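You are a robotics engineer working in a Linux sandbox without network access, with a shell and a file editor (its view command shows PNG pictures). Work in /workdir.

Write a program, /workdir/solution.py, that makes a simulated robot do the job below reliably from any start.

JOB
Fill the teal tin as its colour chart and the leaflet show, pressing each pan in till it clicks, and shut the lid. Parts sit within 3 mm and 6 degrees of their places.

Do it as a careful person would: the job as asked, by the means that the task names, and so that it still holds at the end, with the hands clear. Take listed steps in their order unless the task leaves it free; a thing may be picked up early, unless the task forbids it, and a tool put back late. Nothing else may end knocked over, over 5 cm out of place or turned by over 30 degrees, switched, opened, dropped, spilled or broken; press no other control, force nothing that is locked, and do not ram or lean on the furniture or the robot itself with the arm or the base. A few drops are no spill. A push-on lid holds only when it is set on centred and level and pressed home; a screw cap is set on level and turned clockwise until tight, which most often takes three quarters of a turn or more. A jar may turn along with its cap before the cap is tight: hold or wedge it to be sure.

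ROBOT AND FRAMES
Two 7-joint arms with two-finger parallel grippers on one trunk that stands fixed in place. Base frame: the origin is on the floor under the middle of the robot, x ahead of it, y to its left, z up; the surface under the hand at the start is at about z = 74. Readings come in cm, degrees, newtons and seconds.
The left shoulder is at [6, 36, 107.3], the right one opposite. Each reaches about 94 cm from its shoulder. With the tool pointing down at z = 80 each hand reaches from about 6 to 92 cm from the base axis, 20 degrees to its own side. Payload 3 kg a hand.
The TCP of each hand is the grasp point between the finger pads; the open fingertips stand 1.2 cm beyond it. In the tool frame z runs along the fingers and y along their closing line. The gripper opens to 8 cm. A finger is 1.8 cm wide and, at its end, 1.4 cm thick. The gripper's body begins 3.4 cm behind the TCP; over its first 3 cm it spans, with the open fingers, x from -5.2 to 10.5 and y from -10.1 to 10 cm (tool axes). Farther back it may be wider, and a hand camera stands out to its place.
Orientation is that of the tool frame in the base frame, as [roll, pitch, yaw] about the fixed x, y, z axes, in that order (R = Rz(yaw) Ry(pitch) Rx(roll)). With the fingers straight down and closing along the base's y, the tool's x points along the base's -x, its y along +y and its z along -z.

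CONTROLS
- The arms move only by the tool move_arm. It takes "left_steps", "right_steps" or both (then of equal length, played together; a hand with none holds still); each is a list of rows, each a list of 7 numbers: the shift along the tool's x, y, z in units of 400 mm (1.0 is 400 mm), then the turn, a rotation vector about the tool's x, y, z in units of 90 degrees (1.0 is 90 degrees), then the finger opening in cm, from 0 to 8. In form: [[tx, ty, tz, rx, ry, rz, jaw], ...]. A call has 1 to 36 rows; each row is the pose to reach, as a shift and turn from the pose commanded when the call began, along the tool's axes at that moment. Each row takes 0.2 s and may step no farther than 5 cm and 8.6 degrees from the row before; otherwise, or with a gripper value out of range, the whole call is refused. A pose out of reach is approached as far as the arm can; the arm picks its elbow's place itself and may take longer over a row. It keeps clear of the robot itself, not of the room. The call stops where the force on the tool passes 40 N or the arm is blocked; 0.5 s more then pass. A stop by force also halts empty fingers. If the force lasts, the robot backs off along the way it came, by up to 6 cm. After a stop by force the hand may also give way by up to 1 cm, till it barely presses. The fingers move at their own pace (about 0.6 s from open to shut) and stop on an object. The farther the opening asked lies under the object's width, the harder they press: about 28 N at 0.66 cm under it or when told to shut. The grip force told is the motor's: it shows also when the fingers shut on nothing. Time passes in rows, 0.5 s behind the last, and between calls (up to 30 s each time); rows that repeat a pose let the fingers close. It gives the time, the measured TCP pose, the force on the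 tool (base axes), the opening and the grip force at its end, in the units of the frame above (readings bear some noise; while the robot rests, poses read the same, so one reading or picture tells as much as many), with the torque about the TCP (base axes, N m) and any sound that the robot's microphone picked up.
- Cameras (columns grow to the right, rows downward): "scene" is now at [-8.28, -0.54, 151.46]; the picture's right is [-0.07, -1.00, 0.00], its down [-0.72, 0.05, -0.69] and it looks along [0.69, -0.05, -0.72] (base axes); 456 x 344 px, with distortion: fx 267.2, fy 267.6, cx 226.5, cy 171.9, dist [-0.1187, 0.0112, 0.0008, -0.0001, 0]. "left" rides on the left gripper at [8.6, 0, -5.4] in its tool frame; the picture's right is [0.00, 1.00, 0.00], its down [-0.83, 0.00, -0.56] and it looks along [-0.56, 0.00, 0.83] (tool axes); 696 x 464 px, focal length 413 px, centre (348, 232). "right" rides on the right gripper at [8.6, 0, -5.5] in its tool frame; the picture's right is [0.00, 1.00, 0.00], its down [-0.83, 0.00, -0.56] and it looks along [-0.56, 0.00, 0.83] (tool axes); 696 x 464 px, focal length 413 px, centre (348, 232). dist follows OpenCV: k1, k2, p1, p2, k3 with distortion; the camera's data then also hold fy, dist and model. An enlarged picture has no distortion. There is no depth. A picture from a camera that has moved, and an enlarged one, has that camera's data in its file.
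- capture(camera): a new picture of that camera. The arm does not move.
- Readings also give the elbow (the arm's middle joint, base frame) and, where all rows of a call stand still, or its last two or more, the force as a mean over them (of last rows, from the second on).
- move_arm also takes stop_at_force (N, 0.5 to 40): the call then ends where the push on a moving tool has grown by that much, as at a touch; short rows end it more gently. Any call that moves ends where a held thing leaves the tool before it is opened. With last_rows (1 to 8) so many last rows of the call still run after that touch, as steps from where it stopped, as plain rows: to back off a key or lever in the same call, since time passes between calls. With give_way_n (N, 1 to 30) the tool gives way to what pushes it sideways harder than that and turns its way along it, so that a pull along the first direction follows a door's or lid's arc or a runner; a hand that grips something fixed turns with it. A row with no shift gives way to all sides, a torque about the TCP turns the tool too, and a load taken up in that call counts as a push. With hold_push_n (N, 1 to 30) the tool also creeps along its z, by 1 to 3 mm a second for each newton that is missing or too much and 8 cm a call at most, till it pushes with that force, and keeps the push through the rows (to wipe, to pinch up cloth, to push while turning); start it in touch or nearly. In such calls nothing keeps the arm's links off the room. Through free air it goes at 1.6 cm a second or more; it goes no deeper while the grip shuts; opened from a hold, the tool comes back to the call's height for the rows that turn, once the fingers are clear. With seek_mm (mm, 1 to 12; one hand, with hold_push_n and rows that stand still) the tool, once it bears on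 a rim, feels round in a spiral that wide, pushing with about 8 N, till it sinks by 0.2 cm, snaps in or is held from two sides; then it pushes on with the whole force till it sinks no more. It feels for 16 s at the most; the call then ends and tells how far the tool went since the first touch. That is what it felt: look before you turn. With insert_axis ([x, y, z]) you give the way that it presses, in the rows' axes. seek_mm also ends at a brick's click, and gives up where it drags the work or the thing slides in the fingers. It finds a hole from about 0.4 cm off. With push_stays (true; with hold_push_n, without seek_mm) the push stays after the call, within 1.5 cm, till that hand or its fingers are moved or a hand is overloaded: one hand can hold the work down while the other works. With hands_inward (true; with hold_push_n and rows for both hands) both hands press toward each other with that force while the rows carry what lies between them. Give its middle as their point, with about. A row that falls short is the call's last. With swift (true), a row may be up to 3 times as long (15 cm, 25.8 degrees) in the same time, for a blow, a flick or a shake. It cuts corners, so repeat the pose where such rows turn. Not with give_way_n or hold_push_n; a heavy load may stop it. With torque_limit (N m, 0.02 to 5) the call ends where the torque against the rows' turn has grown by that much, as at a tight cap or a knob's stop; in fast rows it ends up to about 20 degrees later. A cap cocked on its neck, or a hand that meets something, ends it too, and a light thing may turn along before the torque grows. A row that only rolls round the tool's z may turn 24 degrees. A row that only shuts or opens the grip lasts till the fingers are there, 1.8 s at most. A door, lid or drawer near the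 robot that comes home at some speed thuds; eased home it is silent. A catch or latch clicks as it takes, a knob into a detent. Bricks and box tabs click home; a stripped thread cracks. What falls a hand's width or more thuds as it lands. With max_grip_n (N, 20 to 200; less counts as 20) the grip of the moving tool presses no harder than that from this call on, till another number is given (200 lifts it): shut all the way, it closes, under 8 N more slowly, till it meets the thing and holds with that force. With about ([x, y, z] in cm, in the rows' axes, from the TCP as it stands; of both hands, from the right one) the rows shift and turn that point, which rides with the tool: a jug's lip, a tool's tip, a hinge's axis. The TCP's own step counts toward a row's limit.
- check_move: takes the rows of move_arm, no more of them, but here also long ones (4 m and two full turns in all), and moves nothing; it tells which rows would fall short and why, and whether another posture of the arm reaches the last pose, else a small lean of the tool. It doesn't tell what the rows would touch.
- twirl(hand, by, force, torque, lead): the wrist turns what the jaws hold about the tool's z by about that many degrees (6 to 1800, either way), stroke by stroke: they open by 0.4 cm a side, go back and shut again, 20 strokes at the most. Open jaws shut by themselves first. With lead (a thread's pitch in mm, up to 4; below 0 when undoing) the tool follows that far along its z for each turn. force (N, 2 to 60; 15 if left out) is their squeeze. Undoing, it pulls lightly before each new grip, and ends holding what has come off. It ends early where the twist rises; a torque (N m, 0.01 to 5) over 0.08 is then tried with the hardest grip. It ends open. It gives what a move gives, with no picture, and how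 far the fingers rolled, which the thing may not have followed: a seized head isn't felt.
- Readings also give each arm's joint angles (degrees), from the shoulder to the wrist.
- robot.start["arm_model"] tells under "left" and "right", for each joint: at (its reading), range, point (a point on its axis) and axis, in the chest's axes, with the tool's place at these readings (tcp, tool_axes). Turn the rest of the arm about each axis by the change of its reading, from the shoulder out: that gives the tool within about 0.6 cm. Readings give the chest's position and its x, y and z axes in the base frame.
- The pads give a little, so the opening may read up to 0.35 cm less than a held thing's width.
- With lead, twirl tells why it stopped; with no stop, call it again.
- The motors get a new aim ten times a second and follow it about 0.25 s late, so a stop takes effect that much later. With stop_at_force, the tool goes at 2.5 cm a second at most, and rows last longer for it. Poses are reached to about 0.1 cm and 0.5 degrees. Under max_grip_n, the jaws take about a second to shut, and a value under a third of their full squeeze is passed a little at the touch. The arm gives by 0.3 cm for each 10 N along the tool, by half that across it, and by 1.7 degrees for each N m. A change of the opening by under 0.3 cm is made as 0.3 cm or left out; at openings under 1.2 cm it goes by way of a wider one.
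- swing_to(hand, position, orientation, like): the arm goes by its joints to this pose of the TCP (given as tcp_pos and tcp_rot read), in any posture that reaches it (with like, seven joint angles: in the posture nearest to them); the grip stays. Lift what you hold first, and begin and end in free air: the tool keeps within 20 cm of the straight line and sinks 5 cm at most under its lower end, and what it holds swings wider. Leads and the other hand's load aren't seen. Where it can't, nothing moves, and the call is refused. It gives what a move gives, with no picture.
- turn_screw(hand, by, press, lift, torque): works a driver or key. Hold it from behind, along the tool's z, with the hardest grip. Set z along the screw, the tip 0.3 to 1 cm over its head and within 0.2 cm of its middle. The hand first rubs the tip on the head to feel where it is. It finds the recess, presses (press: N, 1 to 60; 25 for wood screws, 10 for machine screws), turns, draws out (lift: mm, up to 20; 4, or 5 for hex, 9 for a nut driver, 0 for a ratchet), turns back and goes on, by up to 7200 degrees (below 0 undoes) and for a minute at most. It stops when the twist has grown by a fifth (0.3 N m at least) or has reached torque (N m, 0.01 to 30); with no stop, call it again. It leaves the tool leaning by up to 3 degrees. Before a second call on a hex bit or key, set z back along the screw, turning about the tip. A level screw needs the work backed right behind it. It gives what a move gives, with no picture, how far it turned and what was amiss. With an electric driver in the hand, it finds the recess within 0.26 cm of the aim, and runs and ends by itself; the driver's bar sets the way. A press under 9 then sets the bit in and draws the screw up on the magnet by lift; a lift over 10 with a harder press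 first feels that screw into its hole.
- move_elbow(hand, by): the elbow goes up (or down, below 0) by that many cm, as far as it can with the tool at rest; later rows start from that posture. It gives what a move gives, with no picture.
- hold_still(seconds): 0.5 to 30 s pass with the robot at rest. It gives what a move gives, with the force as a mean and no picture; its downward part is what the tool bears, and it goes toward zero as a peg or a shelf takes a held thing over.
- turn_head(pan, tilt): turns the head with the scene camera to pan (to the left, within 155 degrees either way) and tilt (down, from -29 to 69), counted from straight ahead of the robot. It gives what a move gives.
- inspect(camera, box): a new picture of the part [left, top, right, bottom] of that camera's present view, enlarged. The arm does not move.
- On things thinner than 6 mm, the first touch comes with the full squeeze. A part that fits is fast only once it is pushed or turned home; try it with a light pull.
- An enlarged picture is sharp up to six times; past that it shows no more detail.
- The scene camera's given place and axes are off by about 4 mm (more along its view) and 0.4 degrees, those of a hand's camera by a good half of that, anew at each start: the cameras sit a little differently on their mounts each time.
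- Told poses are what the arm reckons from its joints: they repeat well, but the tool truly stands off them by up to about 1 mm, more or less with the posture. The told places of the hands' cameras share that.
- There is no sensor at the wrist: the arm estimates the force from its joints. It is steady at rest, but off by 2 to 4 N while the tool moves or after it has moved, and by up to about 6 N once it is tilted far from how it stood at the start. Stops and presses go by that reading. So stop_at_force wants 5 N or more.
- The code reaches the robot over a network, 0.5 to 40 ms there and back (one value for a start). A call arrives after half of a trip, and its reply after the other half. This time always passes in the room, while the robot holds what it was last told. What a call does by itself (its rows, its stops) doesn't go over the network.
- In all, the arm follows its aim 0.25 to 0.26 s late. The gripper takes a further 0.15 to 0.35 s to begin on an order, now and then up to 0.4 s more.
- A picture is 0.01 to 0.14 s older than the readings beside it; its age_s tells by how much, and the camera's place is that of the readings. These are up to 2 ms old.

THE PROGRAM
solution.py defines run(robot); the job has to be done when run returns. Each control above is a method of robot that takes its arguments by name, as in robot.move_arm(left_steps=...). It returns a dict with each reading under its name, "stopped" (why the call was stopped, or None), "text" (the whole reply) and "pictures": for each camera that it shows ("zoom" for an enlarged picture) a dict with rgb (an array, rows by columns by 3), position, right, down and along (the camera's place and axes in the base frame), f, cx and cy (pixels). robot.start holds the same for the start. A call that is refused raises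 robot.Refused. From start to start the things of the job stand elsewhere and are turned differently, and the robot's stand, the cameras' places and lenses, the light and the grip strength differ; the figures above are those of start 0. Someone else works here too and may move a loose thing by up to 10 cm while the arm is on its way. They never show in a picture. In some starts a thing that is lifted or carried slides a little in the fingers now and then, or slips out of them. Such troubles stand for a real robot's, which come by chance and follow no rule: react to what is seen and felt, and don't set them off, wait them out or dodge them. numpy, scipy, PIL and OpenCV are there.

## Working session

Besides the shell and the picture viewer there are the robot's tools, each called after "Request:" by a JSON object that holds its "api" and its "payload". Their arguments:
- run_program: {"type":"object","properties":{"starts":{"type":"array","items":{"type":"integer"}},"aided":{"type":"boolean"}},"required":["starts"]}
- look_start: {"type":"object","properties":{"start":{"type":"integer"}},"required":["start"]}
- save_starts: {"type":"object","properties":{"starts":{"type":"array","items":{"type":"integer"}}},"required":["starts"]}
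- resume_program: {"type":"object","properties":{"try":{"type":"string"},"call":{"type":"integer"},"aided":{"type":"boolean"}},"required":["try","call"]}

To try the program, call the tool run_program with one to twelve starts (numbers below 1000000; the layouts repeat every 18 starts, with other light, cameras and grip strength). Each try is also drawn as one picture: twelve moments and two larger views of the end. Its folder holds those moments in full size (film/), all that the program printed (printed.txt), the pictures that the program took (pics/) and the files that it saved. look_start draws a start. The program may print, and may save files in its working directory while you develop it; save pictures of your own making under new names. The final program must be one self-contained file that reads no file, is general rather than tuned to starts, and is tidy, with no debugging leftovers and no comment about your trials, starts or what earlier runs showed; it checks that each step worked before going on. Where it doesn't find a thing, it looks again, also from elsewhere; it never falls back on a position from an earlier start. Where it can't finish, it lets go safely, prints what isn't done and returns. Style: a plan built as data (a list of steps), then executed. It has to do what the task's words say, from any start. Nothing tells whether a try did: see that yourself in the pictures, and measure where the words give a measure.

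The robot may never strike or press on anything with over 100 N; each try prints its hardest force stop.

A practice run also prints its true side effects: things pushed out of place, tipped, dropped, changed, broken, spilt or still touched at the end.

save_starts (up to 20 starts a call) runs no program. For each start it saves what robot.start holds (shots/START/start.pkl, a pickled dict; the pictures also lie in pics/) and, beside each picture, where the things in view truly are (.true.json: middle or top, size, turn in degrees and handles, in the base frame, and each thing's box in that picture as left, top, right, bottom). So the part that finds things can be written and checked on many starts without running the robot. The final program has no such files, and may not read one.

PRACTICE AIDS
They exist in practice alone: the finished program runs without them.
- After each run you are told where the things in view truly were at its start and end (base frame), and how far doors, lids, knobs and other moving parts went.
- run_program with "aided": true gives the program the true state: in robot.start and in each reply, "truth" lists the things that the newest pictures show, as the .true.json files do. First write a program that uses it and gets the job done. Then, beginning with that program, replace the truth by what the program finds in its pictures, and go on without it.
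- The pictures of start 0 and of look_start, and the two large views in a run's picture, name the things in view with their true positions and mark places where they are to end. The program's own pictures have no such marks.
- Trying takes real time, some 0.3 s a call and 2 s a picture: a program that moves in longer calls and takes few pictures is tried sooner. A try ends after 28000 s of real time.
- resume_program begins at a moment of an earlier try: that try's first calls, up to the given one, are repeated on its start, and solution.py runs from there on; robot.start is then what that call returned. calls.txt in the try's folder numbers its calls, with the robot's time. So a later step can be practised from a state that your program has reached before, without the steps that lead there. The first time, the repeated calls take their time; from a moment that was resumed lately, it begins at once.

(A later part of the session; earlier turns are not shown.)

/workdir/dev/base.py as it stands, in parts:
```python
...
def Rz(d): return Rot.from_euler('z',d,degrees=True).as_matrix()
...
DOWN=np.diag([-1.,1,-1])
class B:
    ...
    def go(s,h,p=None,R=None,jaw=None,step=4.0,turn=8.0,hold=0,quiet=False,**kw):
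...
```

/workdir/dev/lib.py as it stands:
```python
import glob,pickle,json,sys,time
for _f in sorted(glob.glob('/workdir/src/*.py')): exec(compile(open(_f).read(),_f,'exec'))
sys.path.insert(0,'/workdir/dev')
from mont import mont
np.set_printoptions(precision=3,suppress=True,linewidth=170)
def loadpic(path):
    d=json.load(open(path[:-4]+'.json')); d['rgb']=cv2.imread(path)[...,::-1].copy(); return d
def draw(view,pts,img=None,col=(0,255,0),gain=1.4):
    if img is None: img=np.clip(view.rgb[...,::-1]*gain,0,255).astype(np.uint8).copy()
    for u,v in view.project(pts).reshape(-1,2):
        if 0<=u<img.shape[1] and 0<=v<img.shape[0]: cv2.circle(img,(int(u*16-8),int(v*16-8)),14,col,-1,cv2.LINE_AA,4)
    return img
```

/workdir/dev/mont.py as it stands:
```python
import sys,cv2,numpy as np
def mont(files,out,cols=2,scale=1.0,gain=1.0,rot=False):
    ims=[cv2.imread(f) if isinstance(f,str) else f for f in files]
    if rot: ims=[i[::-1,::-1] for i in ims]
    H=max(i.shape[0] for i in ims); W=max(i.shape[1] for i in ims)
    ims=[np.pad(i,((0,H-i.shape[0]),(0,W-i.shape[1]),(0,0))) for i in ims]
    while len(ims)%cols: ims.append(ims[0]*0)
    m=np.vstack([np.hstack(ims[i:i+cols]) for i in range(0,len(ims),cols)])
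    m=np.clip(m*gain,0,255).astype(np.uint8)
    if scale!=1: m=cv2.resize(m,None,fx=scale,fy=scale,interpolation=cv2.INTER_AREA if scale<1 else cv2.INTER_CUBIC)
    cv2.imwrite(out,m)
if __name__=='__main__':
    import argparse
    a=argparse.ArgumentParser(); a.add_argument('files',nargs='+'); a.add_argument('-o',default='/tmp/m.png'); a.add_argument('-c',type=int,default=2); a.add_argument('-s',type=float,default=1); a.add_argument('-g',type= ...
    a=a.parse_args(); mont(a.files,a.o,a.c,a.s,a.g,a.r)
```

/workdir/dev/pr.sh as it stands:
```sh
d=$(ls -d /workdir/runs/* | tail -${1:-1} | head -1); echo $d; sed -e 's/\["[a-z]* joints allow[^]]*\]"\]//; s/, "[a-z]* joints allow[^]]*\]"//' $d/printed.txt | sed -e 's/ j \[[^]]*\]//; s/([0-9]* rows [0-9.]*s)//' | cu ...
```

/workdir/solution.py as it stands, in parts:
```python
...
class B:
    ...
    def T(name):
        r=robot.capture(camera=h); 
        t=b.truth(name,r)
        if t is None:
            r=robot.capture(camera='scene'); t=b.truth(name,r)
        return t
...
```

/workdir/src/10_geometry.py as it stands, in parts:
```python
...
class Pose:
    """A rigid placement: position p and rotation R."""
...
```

```bash
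cd /workdir; bash dev/pr.sh 1 300 | head -24 | sed -e "s/'size': \[[^]]*\], //g"; python3 - <<'E'
exec(open('dev/lib.py').read())
S=pickle.load(open('runs/007_start0/out.pkl','rb'))
print([t for t,h,r,p in S])
D={t:p['rgb'][...,::-1] for t,h,r,p in S}
mont([D[k][::-1,::-1] for k in ('eraserinz','goldinz','brushpre','brushin','brushdone','all')]+[cv2.resize(D[k],(615,464)) for k in ('lid120','lid90','lid60')],'/tmp/m.png',3,0.85,1.4)
E
```

```text
/workdir/runs/007_start0
right aim [ 61.5  -36.1   76.95] at [61.49, -36.12, 76.93] [-179.9, -0.1, -121.0] F [3.7, -0.5, 1.0] T [-0.02, 0.58, 0.13] o 2.69 27.6 t 7.5  None 
{'name': 'white eraser', 'centre': [63.7, -15.1, 78.4], 'yaw': 97.0, 'tilt': 0, 'foot_top_z': [77.6, 79.2]} {'name': 'teal tin', 'centre': [66.1, -6.3, 74.8], 'yaw': -83.0, 'tilt': 0, 'foot_top_z': [74.0, 75.6]}
right aim [ 63.66 -15.16  76.85] at [63.66, -15.14, 76.85] [179.9, 0.0, -173.0] F [0.1, -2.5, 1.4] T [0.28, 0.14, 0.06] o 2.69 27.8 t 13.6  None 
{'name': 'white eraser', 'centre': [63.7, -15.1, 75.1], 'yaw': 97.0, 'tilt': 0, 'foot_top_z': [74.3, 75.9]}
right aim [ 63.66 -15.16  76.  ] at [63.71, -15.15, 77.11] [179.9, 0.0, -173.0] F [-1.3, -1.1, 2.3] T [0.09, 0.01, 0.01] o 0.0 22.0 t 21.4  stopped in row 13 (right hand): the force on the tool changed by as much as was asked; the commanded pose now lies on the row's line, as far along as the tool g
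{'name': 'white eraser', 'centre': [63.7, -15.1, 75.1], 'yaw': 97.0, 'tilt': 0, 'foot_top_z': [74.3, 75.9]}
right aim [ 63.5  -21.9   76.95] at [63.43, -21.89, 76.92] [-179.8, 0.0, 179.8] F [-0.8, -1.3, -1.8] T [0.12, 0.11, 0.11] o 2.86 27.1 t 27.2  None 
{'name': 'round gold pan', 'centre': [70.7, -14.3, 78.4], 'yaw': -107.0, 'tilt': 0, 'foot_top_z': [77.6, 79.2]} {'name': 'teal tin', 'centre': [66.2, -6.3, 74.8], 'yaw': -83.0, 'tilt': 0, 'foot_top_z': [74.0, 75.6]}
right aim [ 70.71 -14.31  76.85] at [70.65, -14.33, 76.8] [-179.7, 0.0, -172.9] F [1.2, -1.9, 0.4] T [0.26, 0.25, 0.02] o 2.86 27.7 t 32.5  None 
{'name': 'round gold pan', 'centre': [70.7, -14.3, 75.2], 'yaw': -107.0, 'tilt': 0, 'foot_top_z': [74.4, 76.0]}
right aim [ 70.71 -14.31  76.  ] at [70.85, -14.26, 77.12] [179.8, 0.2, -172.9] F [-6.3, -3.3, 19.7] T [-0.02, 0.45, 0.04] o 0.0 19.4 t 40.2  None ["right joints allow a turn about the tool's z of: [130.0, -250.0]", 'heard: snap']
{'name': 'round gold pan', 'centre': [70.9, -14.3, 75.1], 'yaw': -107.0, 'tilt': 0, 'foot_top_z': [74.3, 75.9]}
right aim [ 75.6  -30.5   77.15] at [75.36, -30.57, 76.06] [-180.0, -0.2, -90.1] F [1.5, -3.0, -1.4] T [0.22, 0.24, -0.06] o 0.88 27.6 t 47.8  None 
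{'name': 'travel brush', 'centre': [75.4, -30.5, 80.3], 'yaw': -90.0, 'tilt': 14, 'foot_top_z': [79.7, 80.9]}
right aim [66.3  -6.3  77.15] at [66.2, -6.37, 76.07] [179.9, -0.2, -83.2] F [0.9, -3.0, -1.2] T [0.35, 0.08, 0.07] o 0.88 28.4 t 54.3  None 
{'name': 'travel brush', 'centre': [66.2, -6.3, 76.2], 'yaw': -83.0, 'tilt': 14, 'foot_top_z': [75.6, 76.8]}
right aim [66.2  -6.37 76.07] at [66.2, -6.37, 76.07] [179.9, -0.2, -83.2] F [0.9, -3.1, -1.0] T [0.37, 0.08, 0.06] o 1.77 0.1 t 56.4  None 
{'name': 'travel brush', 'centre': [66.4, -6.3, 75.5], 'yaw': -83.0, 'tilt': 34, 'foot_top_z': [74.8, 76.2]}
right aim [66.3 -6.3 76. ] at [66.42, -6.23, 77.25] [-179.7, 0.0, -83.2] F [1.0, -2.7, 3.2] T [0.15, 0.18, 0.01] o 0.0 21.6 t 63.8  stopped in row 20 (right hand): the force on the tool changed by as much as was asked; the commanded pose now lies on the row's line, as far along as the tool got ["rig
{'name': 'travel brush', 'centre': [66.4, -6.3, 75.5], 'yaw': -83.0, 'tilt': 34, 'foot_top_z': [74.8, 76.2]}
right aim [84.78 -9.07 92.  ] at [84.77, -9.06, 91.82] [179.7, 19.4, -172.9] F [-1.1, -1.2, 0.1] T [0.0, -0.03, 0.1] o 0.0 21.8 t 69.0  None 
right aim [84.78 -9.07 86.  ] at [84.74, -9.09, 85.82] [179.7, 19.5, -172.9] F [0.0, -1.7, 1.2] T [0.01, 0.14, 0.17] o 0.0 22.3 t 71.9  None 
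right aim [82.46 -9.35 85.21] at [82.47, -9.36, 85.17] [-179.9, 20.0, -172.8] F [0.0, -1.2, 0.5] T [0.04, 0.07, 0.18] o 0.0 22.7 t 73.8  None 
['eraserheld', 'eraserheldz', 'eraserover', 'eraseroverz', 'eraserin', 'eraserinz', 'eraserrel', 'eraserrelz', 'eraserdone', 'eraserdonez', 'goldheld', 'goldheldz', 'goldover', 'goldoverz', 'goldin', 'goldinz', 'goldrel', 'goldrelz', 'golddone', 'golddonez', 'brushpre', 'brushprez', 'brushheld', 'brushheldz', 'brushin', 'brushinz', 'brushrel', 'brushrelz', 'brushdone', 'brushdonez', 'all', 'allz', 'lid120', 'lid110', 'lid100', 'lid90', 'lid80', 'lid70', 'lid60']
```

View /tmp/m.png

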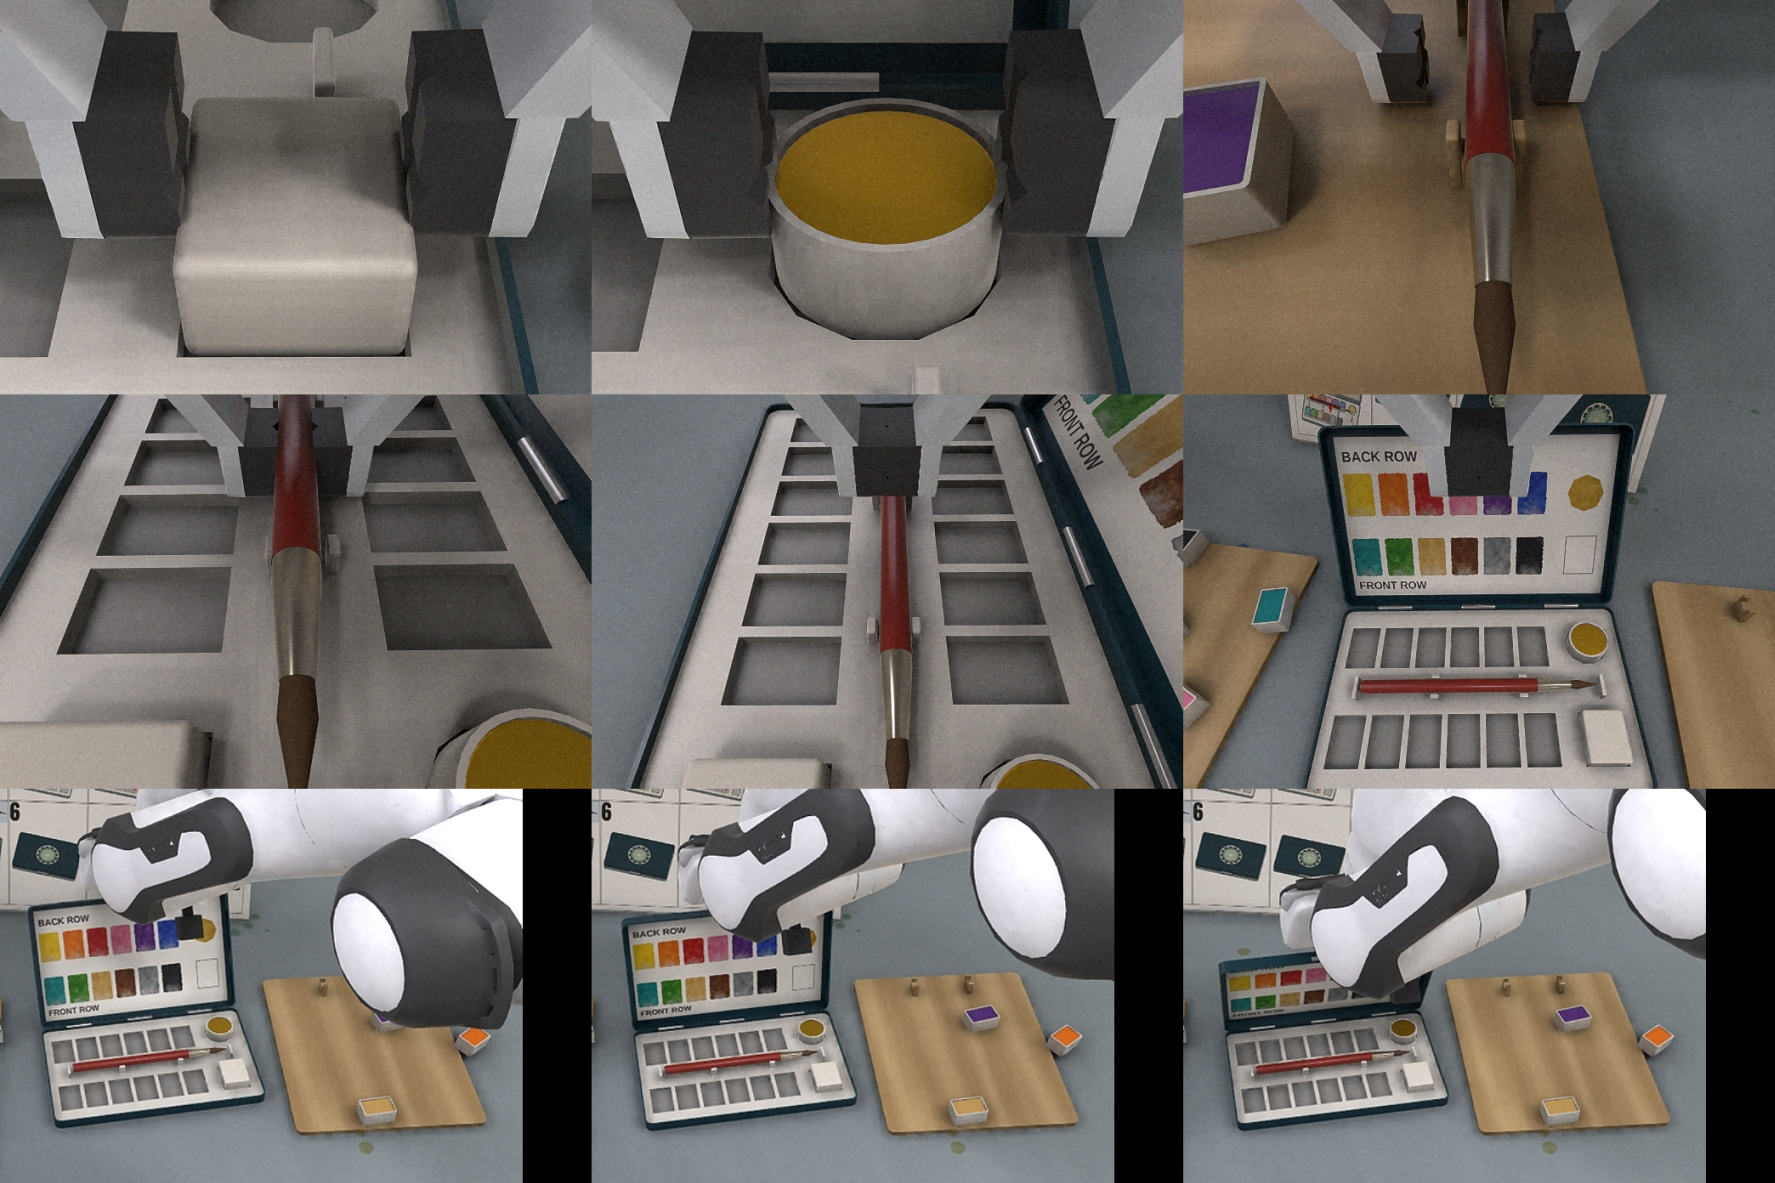

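```bash
cd /workdir; python3 - <<'E'
exec(open('dev/lib.py').read())
S=pickle.load(open('runs/007_start0/out.pkl','rb'))
D={t:p['rgb'][...,::-1] for t,h,r,p in S}
import glob
f=sorted(glob.glob('runs/007_start0/film/*')); print(f)
mont([D[k][60:,:280] for k in ('lid120','lid110','lid100','lid90','lid80','lid70','lid60')],'/tmp/m.png',4,1.5,1.4)
E
```

```text
['runs/007_start0/film/00_0s.png', 'runs/007_start0/film/01_5s.png', 'runs/007_start0/film/02_16s.png', 'runs/007_start0/film/03_21s.png', 'runs/007_start0/film/04_27s.png', 'runs/007_start0/film/05_40s.png', 'runs/007_start0/film/06_45s.png', 'runs/007_start0/film/07_56s.png', 'runs/007_start0/film/08_64s.png', 'runs/007_start0/film/09_69s.png', 'runs/007_start0/film/10_82s.png', 'runs/007_start0/film/11_85s.png']
```

View /tmp/m.png

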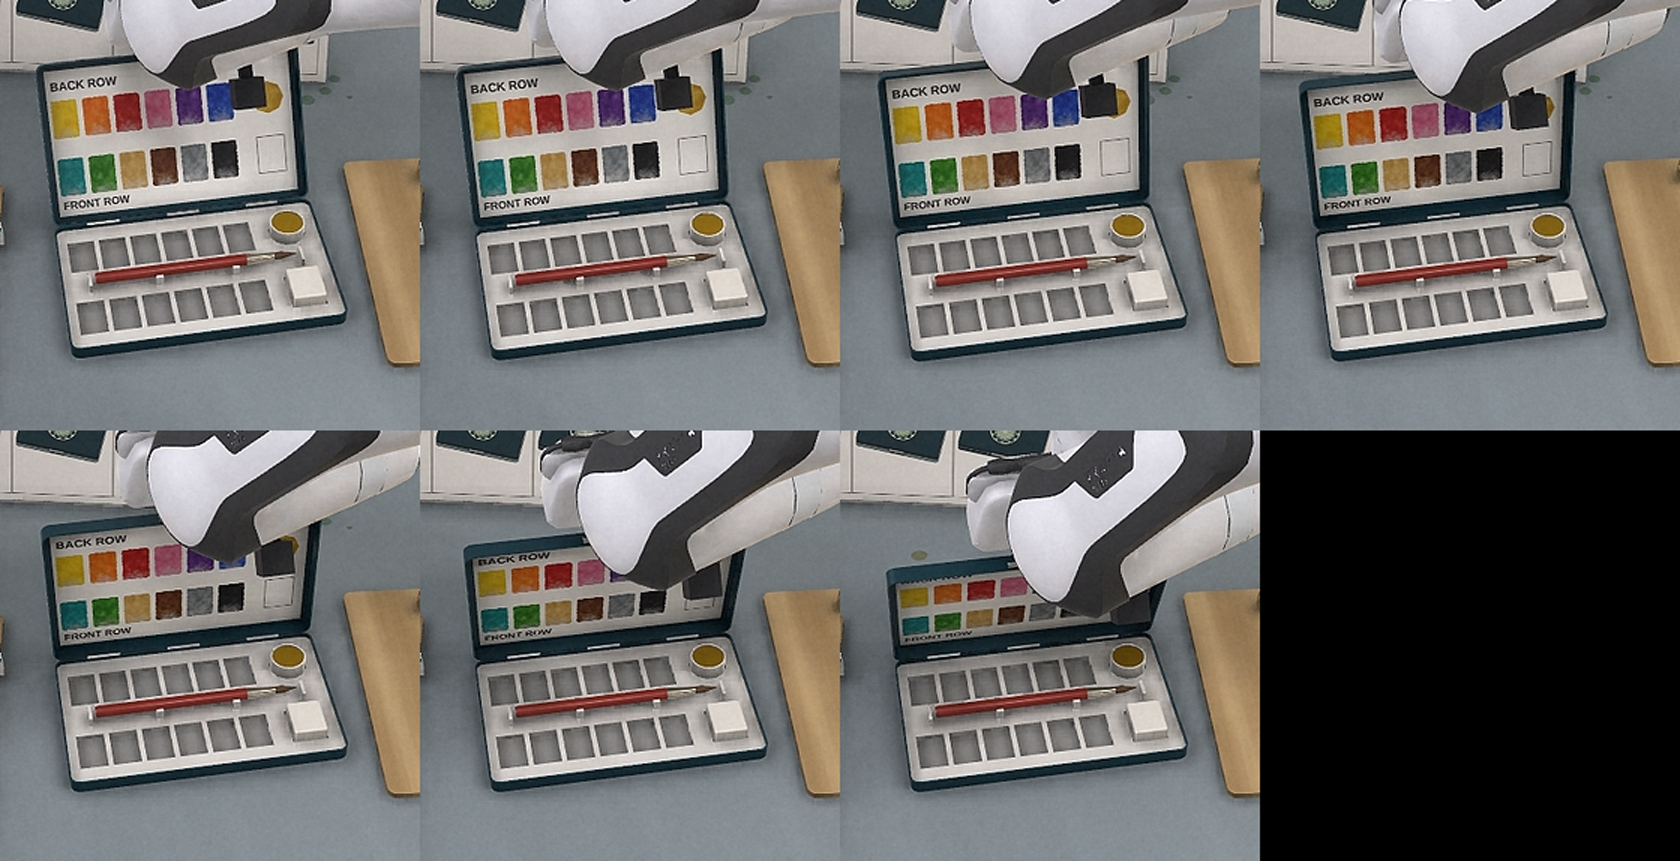

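View /workdir/runs/007_start0/film.png

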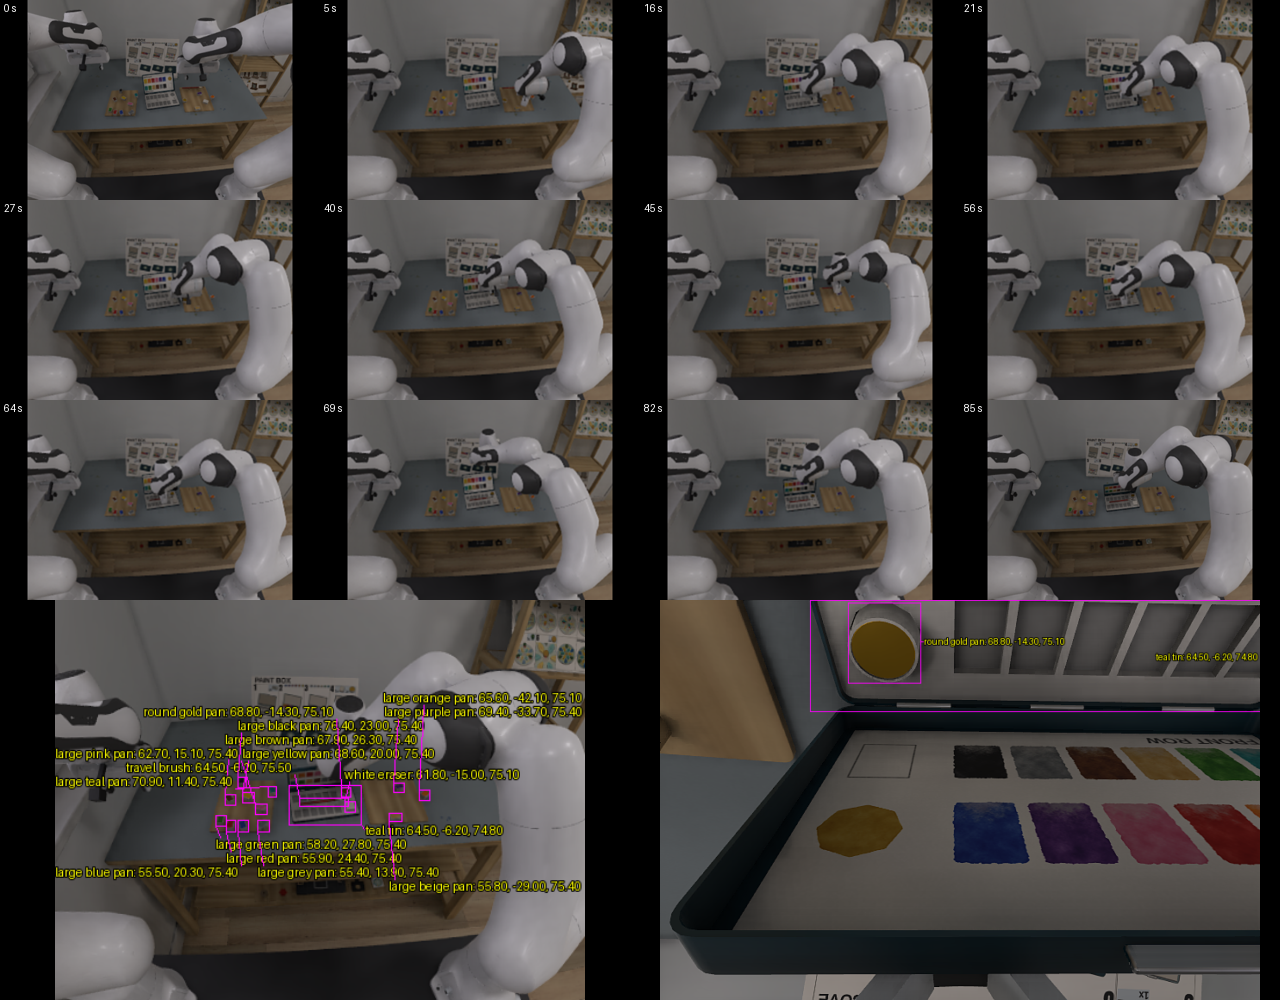

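```bash
cd /workdir; tail -3 runs/007_start0/calls.txt | cut -c1-200; cat > /tmp/e.py <<'E'
def run(robot):
    r0=robot.hold_still(seconds=0.5); robot.start.update(r0) if isinstance(robot.start,dict) else None
    b=B(robot); h='right'; out=[]; b.jaw[h]=0
    C=np.array([64.5,-6.2,74.8]); Rt=Rz(-84)
    W=lambda u,v,z: np.array([*(C+Rt@[u,v,0])[:2],z])
    def sc(tag):
        pic=robot.inspect(camera='scene',box=[190,120,310,210])['pictures']['zoom']; out.append((tag,'scene',b.last,pic))
    def hand(tag):
        out.append((tag,h,b.last,robot.capture(camera=h)['pictures'][h]))
    R=Rz(6)@DOWN
    def L(a,r,o):
        a=math.radians(a); return W(0,7-r*math.cos(a)+o*math.sin(a),75.2+r*math.sin(a)+o*math.cos(a))
    b.go(h,b.cmd[h][0]+[1,0,8],quiet=True); b.go(h,[58,-25,100],R,quiet=True); sc('a'); 
    b.go(h,W(0,-8,100),R,quiet=True); hand('h0')
    b.go(h,L(80,12,6)+[0,0,8],R,quiet=True); b.go(h,L(80,12,5),R,quiet=True)
    for a in (70,55,40,25,10):
        b.go(h,L(a,12,2.9),R,step=0.6,hold=2,stop_at_force=12)
        p=b.cmd[h][0]; b.go(h,p+[1,0,3],quiet=True); b.go(h,p+[1,-20,8],quiet=True); sc(f'lid{a}'); b.go(h,p+[1,0,3],quiet=True)
    b.go(h,W(0,-5.5,81),R); b.go(h,W(0,-5.5,76.5),R,step=0.2,stop_at_force=6); print(b.last['text'][-300:]); hand('touch')
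    for i in range(6):
        p=b.cmd[h][0]; b.go(h,p-[0,0,0.25],step=0.1,hold=1)
    b.go(h,W(0,-5.5,95),R); hand('end'); sc('end')
    pickle.dump(out,open('out.pkl','wb'))
E
cat dev/base.py /tmp/e.py > solution.py
```

```text
98 83.4 s inspect
99 85.3 s move_arm
100 85.3 s inspect
```

Request:
{"api": "resume_program", "payload": {"try": "007_start0", "call": 99, "aided": true}}

```text
start 0: the program ran to its end; ended at 144 s after 45 calls; force stops 0; side effects: none; picture: runs/008_start0/film.png
truly, at the start (base frame, cm): teal tin middle [66.1, -6.3, 74.8], turned -83.0 degrees; white eraser middle [61.5, -36.1, 75.4], turned 149.0 degrees; travel brush middle [75.6, -30.5, 76.2], turned -90.0 degrees; large green pan middle [58.2, 27.8, 75.4], turned -89.0 degrees; large red pan middle [55.9, 24.4, 75.4], turned -93.0 degrees; large grey pan middle [55.4, 13.9, 75.4], turned -136.0 degrees; large blue pan middle [55.5, 20.3, 75.4], turned -72.0 degrees; large yellow pan middle [68.6, 20.0, 75.4], turned 144.0 degrees; large brown pan middle [67.9, 26.3, 75.4], turned 121.0 degrees; large pink pan middle [62.7, 15.1, 75.4], turned -23.0 degrees; large black pan middle [76.4, 23.0, 75.4], turned -91.0 degrees; large teal pan middle [70.9, 11.4, 75.4], turned -77.0 degrees; large purple pan middle [69.5, -33.7, 75.4], turned -167.0 degrees; large beige pan middle [55.9, -29.0, 75.4], turned 6.0 degrees; large orange pan middle [65.7, -42.1, 75.1], turned 37.0 degrees; round gold pan middle [63.5, -21.9, 75.4], turned -114.0 degrees
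truly, at the end (base frame, cm): teal tin middle [64.5, -6.2, 74.8], turned -84.0 degrees; large green pan middle [58.2, 27.8, 75.4], turned -89.0 degrees; large red pan middle [55.9, 24.4, 75.4], turned -93.0 degrees; large grey pan middle [55.4, 13.9, 75.4], turned -136.0 degrees; large blue pan middle [55.5, 20.3, 75.4], turned -72.0 degrees; large yellow pan middle [68.6, 20.0, 75.4], turned 144.0 degrees; large brown pan middle [67.9, 26.3, 75.4], turned 121.0 degrees; large pink pan middle [62.7, 15.1, 75.4], turned -23.0 degrees; large black pan middle [76.4, 23.0, 75.4], turned -91.0 degrees; large teal pan middle [70.9, 11.4, 75.4], turned -77.0 degrees; large purple pan middle [69.4, -33.7, 75.4], turned -167.0 degrees; large beige pan middle [55.8, -29.0, 75.4], turned 6.0 degrees; large orange pan middle [65.6, -42.1, 75.1], turned 38.0 degrees; teal tin lid middle [64.5, -6.2, 76.1], turned to -0.0 degrees (shut 0.0, open 125.0); pan and brush board middle [66.2, -30.5, 75.1], turned -90.0 degrees; pan board middle [65.9, 20.9, 74.3], turned -93.0 degrees
truly, parts that move: teal tin lid turns from 0 (shut) to 125 (open) degrees: -0 at the start, -0 to -0 on the way, -0 at the end
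 pose now lies on the row's line, as far along as the tool got ["right joints allow a turn about the tool's z of: [130.0, -270.0]", 'heard: click', "stopped in row 19 (right hand): the force on the tool changed by as much as was asked; the commanded pose now lies on the row's line, as far along as the tool got"]
t position: [-0.0, 0.01, 107.3]
chest axes: [[1.0, 0.0, 0.0], [0.0, 1.0, 0.0], [0.0, 0.0, 1.0]]
head pan, tilt: [-3.8, 46.0]
heard: click
stopped in row 19 (right hand): the force on the tool changed by as much as was asked; the commanded pose now lies on the row's line, as far along as the tool got
right aim [59.08 -6.75 77.4 ] at [59.09, -6.74, 77.64] [179.9, 0.2, -173.9] F [-0.7, -4.2, 4.2] T [0.34, 0.34, 0.12] o 0.0 21.7 j [30.2, 37.0, -1.3, 113.4, 1.6, 29.4, 21.7] t 136.0 (4 rows 1.0s) None ["right joints allow a turn about the tool's z of: [130.0, -270.0]"]
right aim [59.08 -6.75 77.15] at [59.1, -6.73, 77.64] [179.9, 0.3, -173.9] F [-0.8, -5.4, 9.9] T [0.33, 0.36, 0.14] o 0.0 21.8 j [30.2, 37.0, -1.3, 113.4, 1.6, 29.3, 21.7] t 137.3 (4 rows 0.8s) None ["right joints allow a turn about the tool's z of: [130.0, -270.0]"]
right aim [59.08 -6.75 76.9 ] at [59.1, -6.73, 77.63] [179.9, 0.3, -173.9] F [-2.3, -6.2, 14.2] T [0.3, 0.41, 0.13] o 0.0 22.1 j [30.2, 37.0, -1.3, 113.4, 1.6, 29.3, 21.7] t 138.6 (4 rows 0.8s) None ["right joints allow a turn about the tool's z of: [130.0, -270.0]"]
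right aim [59.08 -6.75 76.65] at [59.11, -6.72, 77.63] [179.8, 0.4, -173.8] F [-4.2, -5.8, 20.1] T [0.32, 0.45, 0.12] o 0.0 22.0 j [30.2, 37.1, -1.3, 113.4, 1.6, 29.2, 21.6] t 139.9 (4 rows 0.8s) None ["right joints allow a turn about the tool's z of: [130.0, -270.0]"]
right aim [59.08 -6.75 76.4 ] at [59.12, -6.72, 77.63] [179.8, 0.4, -173.8] F [-5.9, -6.7, 24.6] T [0.3, 0.48, 0.12] o 0.0 21.6 j [30.2, 37.1, -1.2, 113.4, 1.6, 29.2, 21.6] t 141.2 (4 rows 0.8s) None ["right joints allow a turn about the tool's z of: [130.0, -270.0]"]
right aim [59.08 -6.75 76.15] at [59.13, -6.69, 77.61] [179.8, 0.4, -173.8] F [-8.4, -8.1, 31.0] T [0.28, 0.52, 0.12] o 0.0 21.7 j [30.1, 37.1, -1.2, 113.3, 1.6, 29.2, 21.6] t 142.5 (4 rows 0.8s) None ["right joints allow a turn about the tool's z of: [130.0, -270.0]"]
right aim [59.03 -6.77 95.  ] at [58.96, -6.77, 94.93] [-179.7, -0.1, -173.9] F [2.2, -2.3, -1.0] T [0.14, 0.37, 0.06] o 0.0 21.5 j [30.4, 17.8, -1.5, 113.7, 0.3, 48.7, 22.6] t 144.0 (5 rows 0.9s) None ["right joints allow a turn about the tool's z of: [100.0, -240.0]"]
```

```bash
cd /workdir; bash dev/pr.sh 1 200 | head -9; python3 - <<'E'
exec(open('dev/lib.py').read())
S=pickle.load(open('runs/008_start0/out.pkl','rb'))
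D={t:p['rgb'][...,::-1] for t,h,r,p in S}
mont([D[k] for k in ('a','lid70','lid55','lid40','lid25','lid10','end')]+[cv2.resize(D[k][::-1,::-1],(456,304)) for k in ('h0','touch')],'/tmp/m.png',3,1.2,1.4)
E
```

```text
/workdir/runs/008_start0
right aim [70.09 -5.61 87.47] at [70.06, -5.57, 87.44] [-179.9, 0.1, -174.3] F [1.6, -1.5, -0.4] T [0.19, 0.26, 0.07] o 0.0 21.7 t 95.8  None 
right aim [66.98 -5.94 86.69] at [67.04, -5.98, 86.76] [180.0, 0.1, -173.8] F [1.2, -1.2, 1.0] T [0.03, 0.23, -0.04] o 0.0 22.2 t 103.0  None 
right aim [64.17 -6.23 85.13] at [64.11, -6.26, 85.13] [180.0, 0.1, -173.8] F [1.3, -3.2, -0.8] T [0.3, 0.23, 0.0] o 0.0 21.9 t 110.5  None 
right aim [61.86 -6.48 82.9 ] at [61.9, -6.42, 82.85] [-179.9, 0.0, -174.0] F [-0.5, -1.8, -0.5] T [0.09, 0.02, 0.07] o 0.0 21.4 t 117.9  None 
right aim [60.21 -6.65 80.14] at [60.18, -6.69, 80.18] [179.8, -0.3, -174.4] F [1.2, -2.2, -0.6] T [0.13, 0.22, 0.12] o 0.0 21.7 t 125.5  None 
right aim [59.03 -6.77 81.  ] at [58.99, -6.74, 80.94] [179.9, 0.3, -173.9] F [2.1, -1.9, -0.9] T [0.03, 0.31, 0.07] o 0.0 22.1 t 130.3  None 
right aim [59.03 -6.77 76.5 ] at [59.08, -6.75, 77.65] [-180.0, 0.2, -173.9] F [0.8, -3.6, -0.4] T [0.38, 0.3, 0.12] o 0.0 21.6 t 134.7  stopped in row 19 (right hand): the force on the tool changed b
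t position: [-0.0, 0.01, 107.3]
```

View /tmp/m.png

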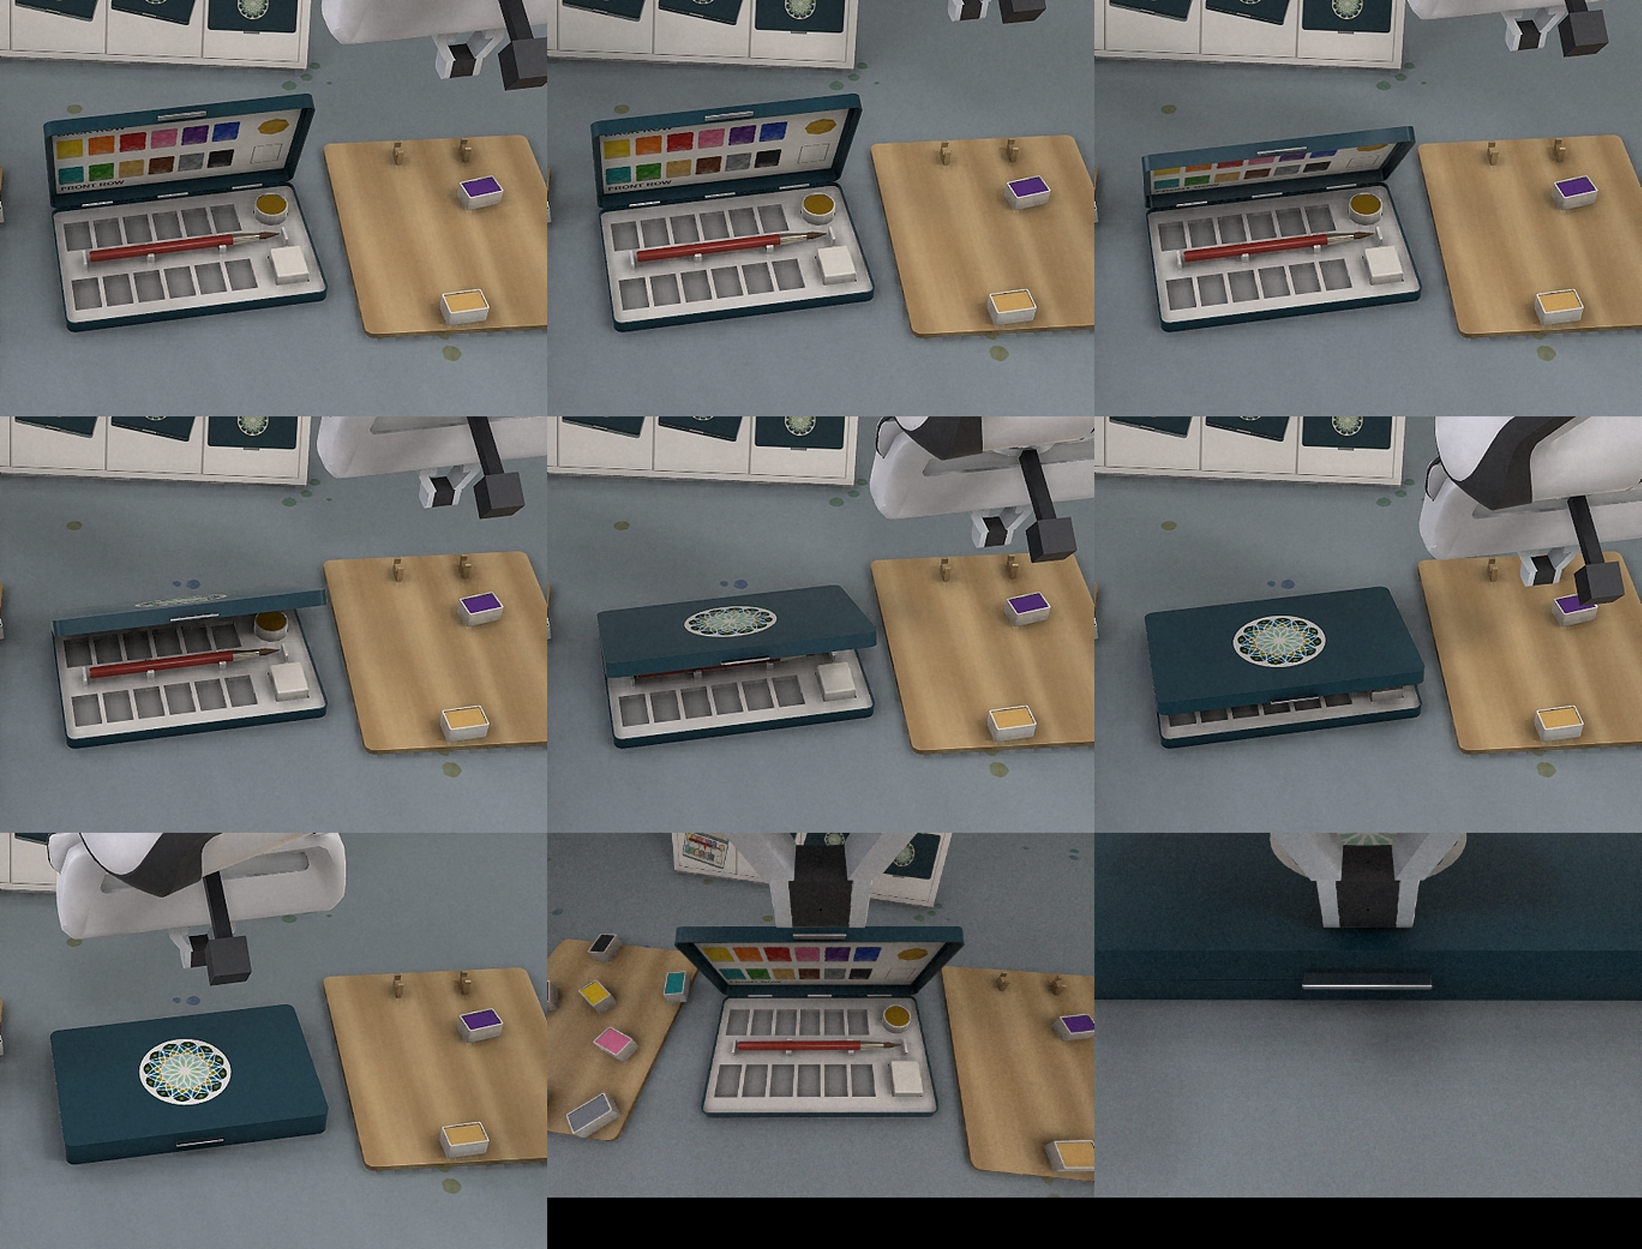

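```bash
cd /workdir; python3 - <<'E'
exec(open('dev/lib.py').read())
for s in range(18):
    d=pickle.load(open(f'shots/{s}/start.pkl','rb'))
    o=[]
    for h in ('left','right'):
        p=d['pictures'][h]; T=Pose(d[h+'_tcp_pos'],Rotation.from_euler('xyz',d[h+'_tcp_rot'],degrees=True).as_matrix())
        c=T.inv()@Pose(p['position'],np.column_stack([p[k] for k in ('right','down','along')]))
        o.append(f"{h[0]} f{p['f']:.0f} c{p['cx']:.0f},{p['cy']:.0f} {'D' if p.get('dist') is not None else ''} {c.p.round(2)} {c.R[:,2].round(3)} tcp{T.p.round(0)}")
    p=d['pictures']['scene']
    print(s,' | '.join(o),'sc',round(p['f']),d['head pan, tilt'])
print({k:(v if k!='rgb' else v.shape) for k,v in p.items()})
E
```

```text
0 l f413 c348,232  [ 8.57  0.1  -5.39] [-0.563 -0.     0.827] tcp[ 60.  30. 107.] | r f413 c348,232  [ 8.58 -0.01 -5.48] [-0.562 -0.001  0.827] tcp[ 53. -22. 104.] sc 267 [-3.8, 46.0]
1 l f413 c348,232  [ 8.46  0.02 -5.38] [-0.563 -0.002  0.827] tcp[ 60.  31. 102.] | r f413 c348,232  [ 8.58  0.   -5.52] [-0.562 -0.002  0.827] tcp[ 62. -16. 106.] sc 266 [-0.4, 49.0]
2 l f413 c348,232  [ 8.52 -0.08 -5.37] [-0.563 -0.001  0.826] tcp[ 67.  14. 105.] | r f413 c348,232  [ 8.56  0.02 -5.51] [-0.562 -0.     0.827] tcp[ 47. -25. 102.] sc 278 [-6.3, 42.0]
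3 l f413 c348,232  [ 8.46  0.05 -5.37] [-0.563  0.     0.827] tcp[ 59.  14. 100.] | r f413 c348,232  [ 8.59 -0.   -5.51] [-0.563 -0.001  0.826] tcp[ 57. -36. 102.] sc 249 [-8.9, 47.7]
4 l f413 c348,232  [ 8.7   0.02 -5.37] [-0.561  0.     0.828] tcp[ 54.  25. 106.] | r f413 c348,232  [ 8.56 -0.03 -5.5 ] [-0.561  0.     0.828] tcp[ 50. -23. 100.] sc 256 [-6.1, 48.6]
5 l f413 c348,232  [ 8.5  -0.09 -5.39] [-0.563  0.     0.827] tcp[ 49.  19. 108.] | r f413 c348,232  [ 8.55  0.01 -5.48] [-0.563  0.     0.827] tcp[ 54. -20. 108.] sc 266 [-5.1, 45.8]
6 l f413 c348,232  [ 8.47  0.08 -5.37] [-0.562 -0.     0.827] tcp[ 54.  19. 106.] | r f413 c348,232  [ 8.59 -0.   -5.53] [-0.561 -0.001  0.828] tcp[ 47. -28. 101.] sc 233 [-8.1, 44.0]
7 l f413 c348,232  [ 8.46 -0.09 -5.33] [-0.562 -0.     0.827] tcp[ 53.  20. 100.] | r f413 c348,232  [ 8.58  0.03 -5.51] [-0.561  0.001  0.828] tcp[ 50. -24. 105.] sc 248 [-11.2, 48.2]
8 l f413 c348,232  [ 8.66  0.06 -5.38] [-0.563  0.     0.827] tcp[ 52.  20. 100.] | r f413 c348,232  [ 8.56 -0.01 -5.52] [-0.563 -0.     0.827] tcp[ 66. -21. 103.] sc 240 [-0.1, 46.7]
9 l f413 c348,232  [ 8.53  0.14 -5.37] [-0.562  0.     0.827] tcp[ 47.  20. 100.] | r f413 c348,232  [ 8.62  0.01 -5.52] [-0.563 -0.     0.826] tcp[ 59. -31. 100.] sc 250 [-3.4, 47.0]
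10 l f413 c348,232  [ 8.53  0.08 -5.36] [-0.562 -0.001  0.827] tcp[51. 23. 98.] | r f413 c348,232  [ 8.59  0.03 -5.49] [-0.562 -0.     0.827] tcp[ 49. -20. 107.] sc 234 [-7.6, 47.7]
11 l f413 c348,232  [ 8.68 -0.09 -5.32] [-0.563  0.001  0.826] tcp[ 61.  16. 108.] | r f413 c348,232  [ 8.52  0.   -5.49] [-0.563  0.     0.826] tcp[ 45. -25.  98.] sc 229 [-12.5, 45.2]
12 l f413 c348,232  [ 8.64 -0.08 -5.35] [-0.562  0.001  0.827] tcp[ 54.  11. 100.] | r f413 c348,232  [ 8.52 -0.05 -5.49] [-0.562  0.001  0.827] tcp[ 47. -31. 109.] sc 254 [-9.4, 44.7]
13 l f413 c348,232  [ 8.69  0.01 -5.34] [-0.562  0.001  0.827] tcp[56. 34. 99.] | r f413 c348,232  [ 8.61 -0.03 -5.48] [-0.561  0.     0.828] tcp[ 56. -25. 108.] sc 259 [-3.7, 46.1]
14 l f413 c348,232  [ 8.48  0.06 -5.38] [-0.563 -0.001  0.827] tcp[ 64.  12. 105.] | r f413 c348,232  [ 8.63  0.03 -5.46] [-0.563 -0.     0.827] tcp[ 59. -27. 101.] sc 249 [-9.6, 49.0]
15 l f413 c348,232  [ 8.58 -0.11 -5.4 ] [-0.564  0.001  0.826] tcp[ 57.  19. 107.] | r f413 c348,232  [ 8.54 -0.01 -5.5 ] [-0.564  0.     0.826] tcp[ 51. -32. 103.] sc 235 [-6.8, 41.7]
16 l f413 c348,232  [ 8.63 -0.09 -5.35] [-0.562 -0.     0.827] tcp[ 65.  24. 108.] | r f413 c348,232  [ 8.54 -0.01 -5.51] [-0.562 -0.     0.827] tcp[ 48. -20.  98.] sc 238 [-10.5, 48.6]
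17 l f413 c348,232  [ 8.46  0.08 -5.36] [-0.562 -0.002  0.827] tcp[ 58.  29. 106.] | r f413 c348,232  [ 8.58  0.03 -5.49] [-0.562 -0.002  0.827] tcp[ 66. -20. 105.] sc 268 [-2.2, 48.9]
{'position': array([ -8.52,  -0.3 , 151.07]), 'right': array([-0.038, -0.999,  0.   ]), 'down': array([-0.753,  0.029, -0.658]), 'along': array([ 0.657, -0.025, -0.753]), 'f': 268.3, 'cx': 226.5, 'cy': 171.9, 'fy': 268.8, 'dist': array([-0.119,  0.011,  0.001, -0.   ,  0.   ]), 'model': 'radial', 'age_s': 0.049, 'rgb': (344, 456, 3)}
```

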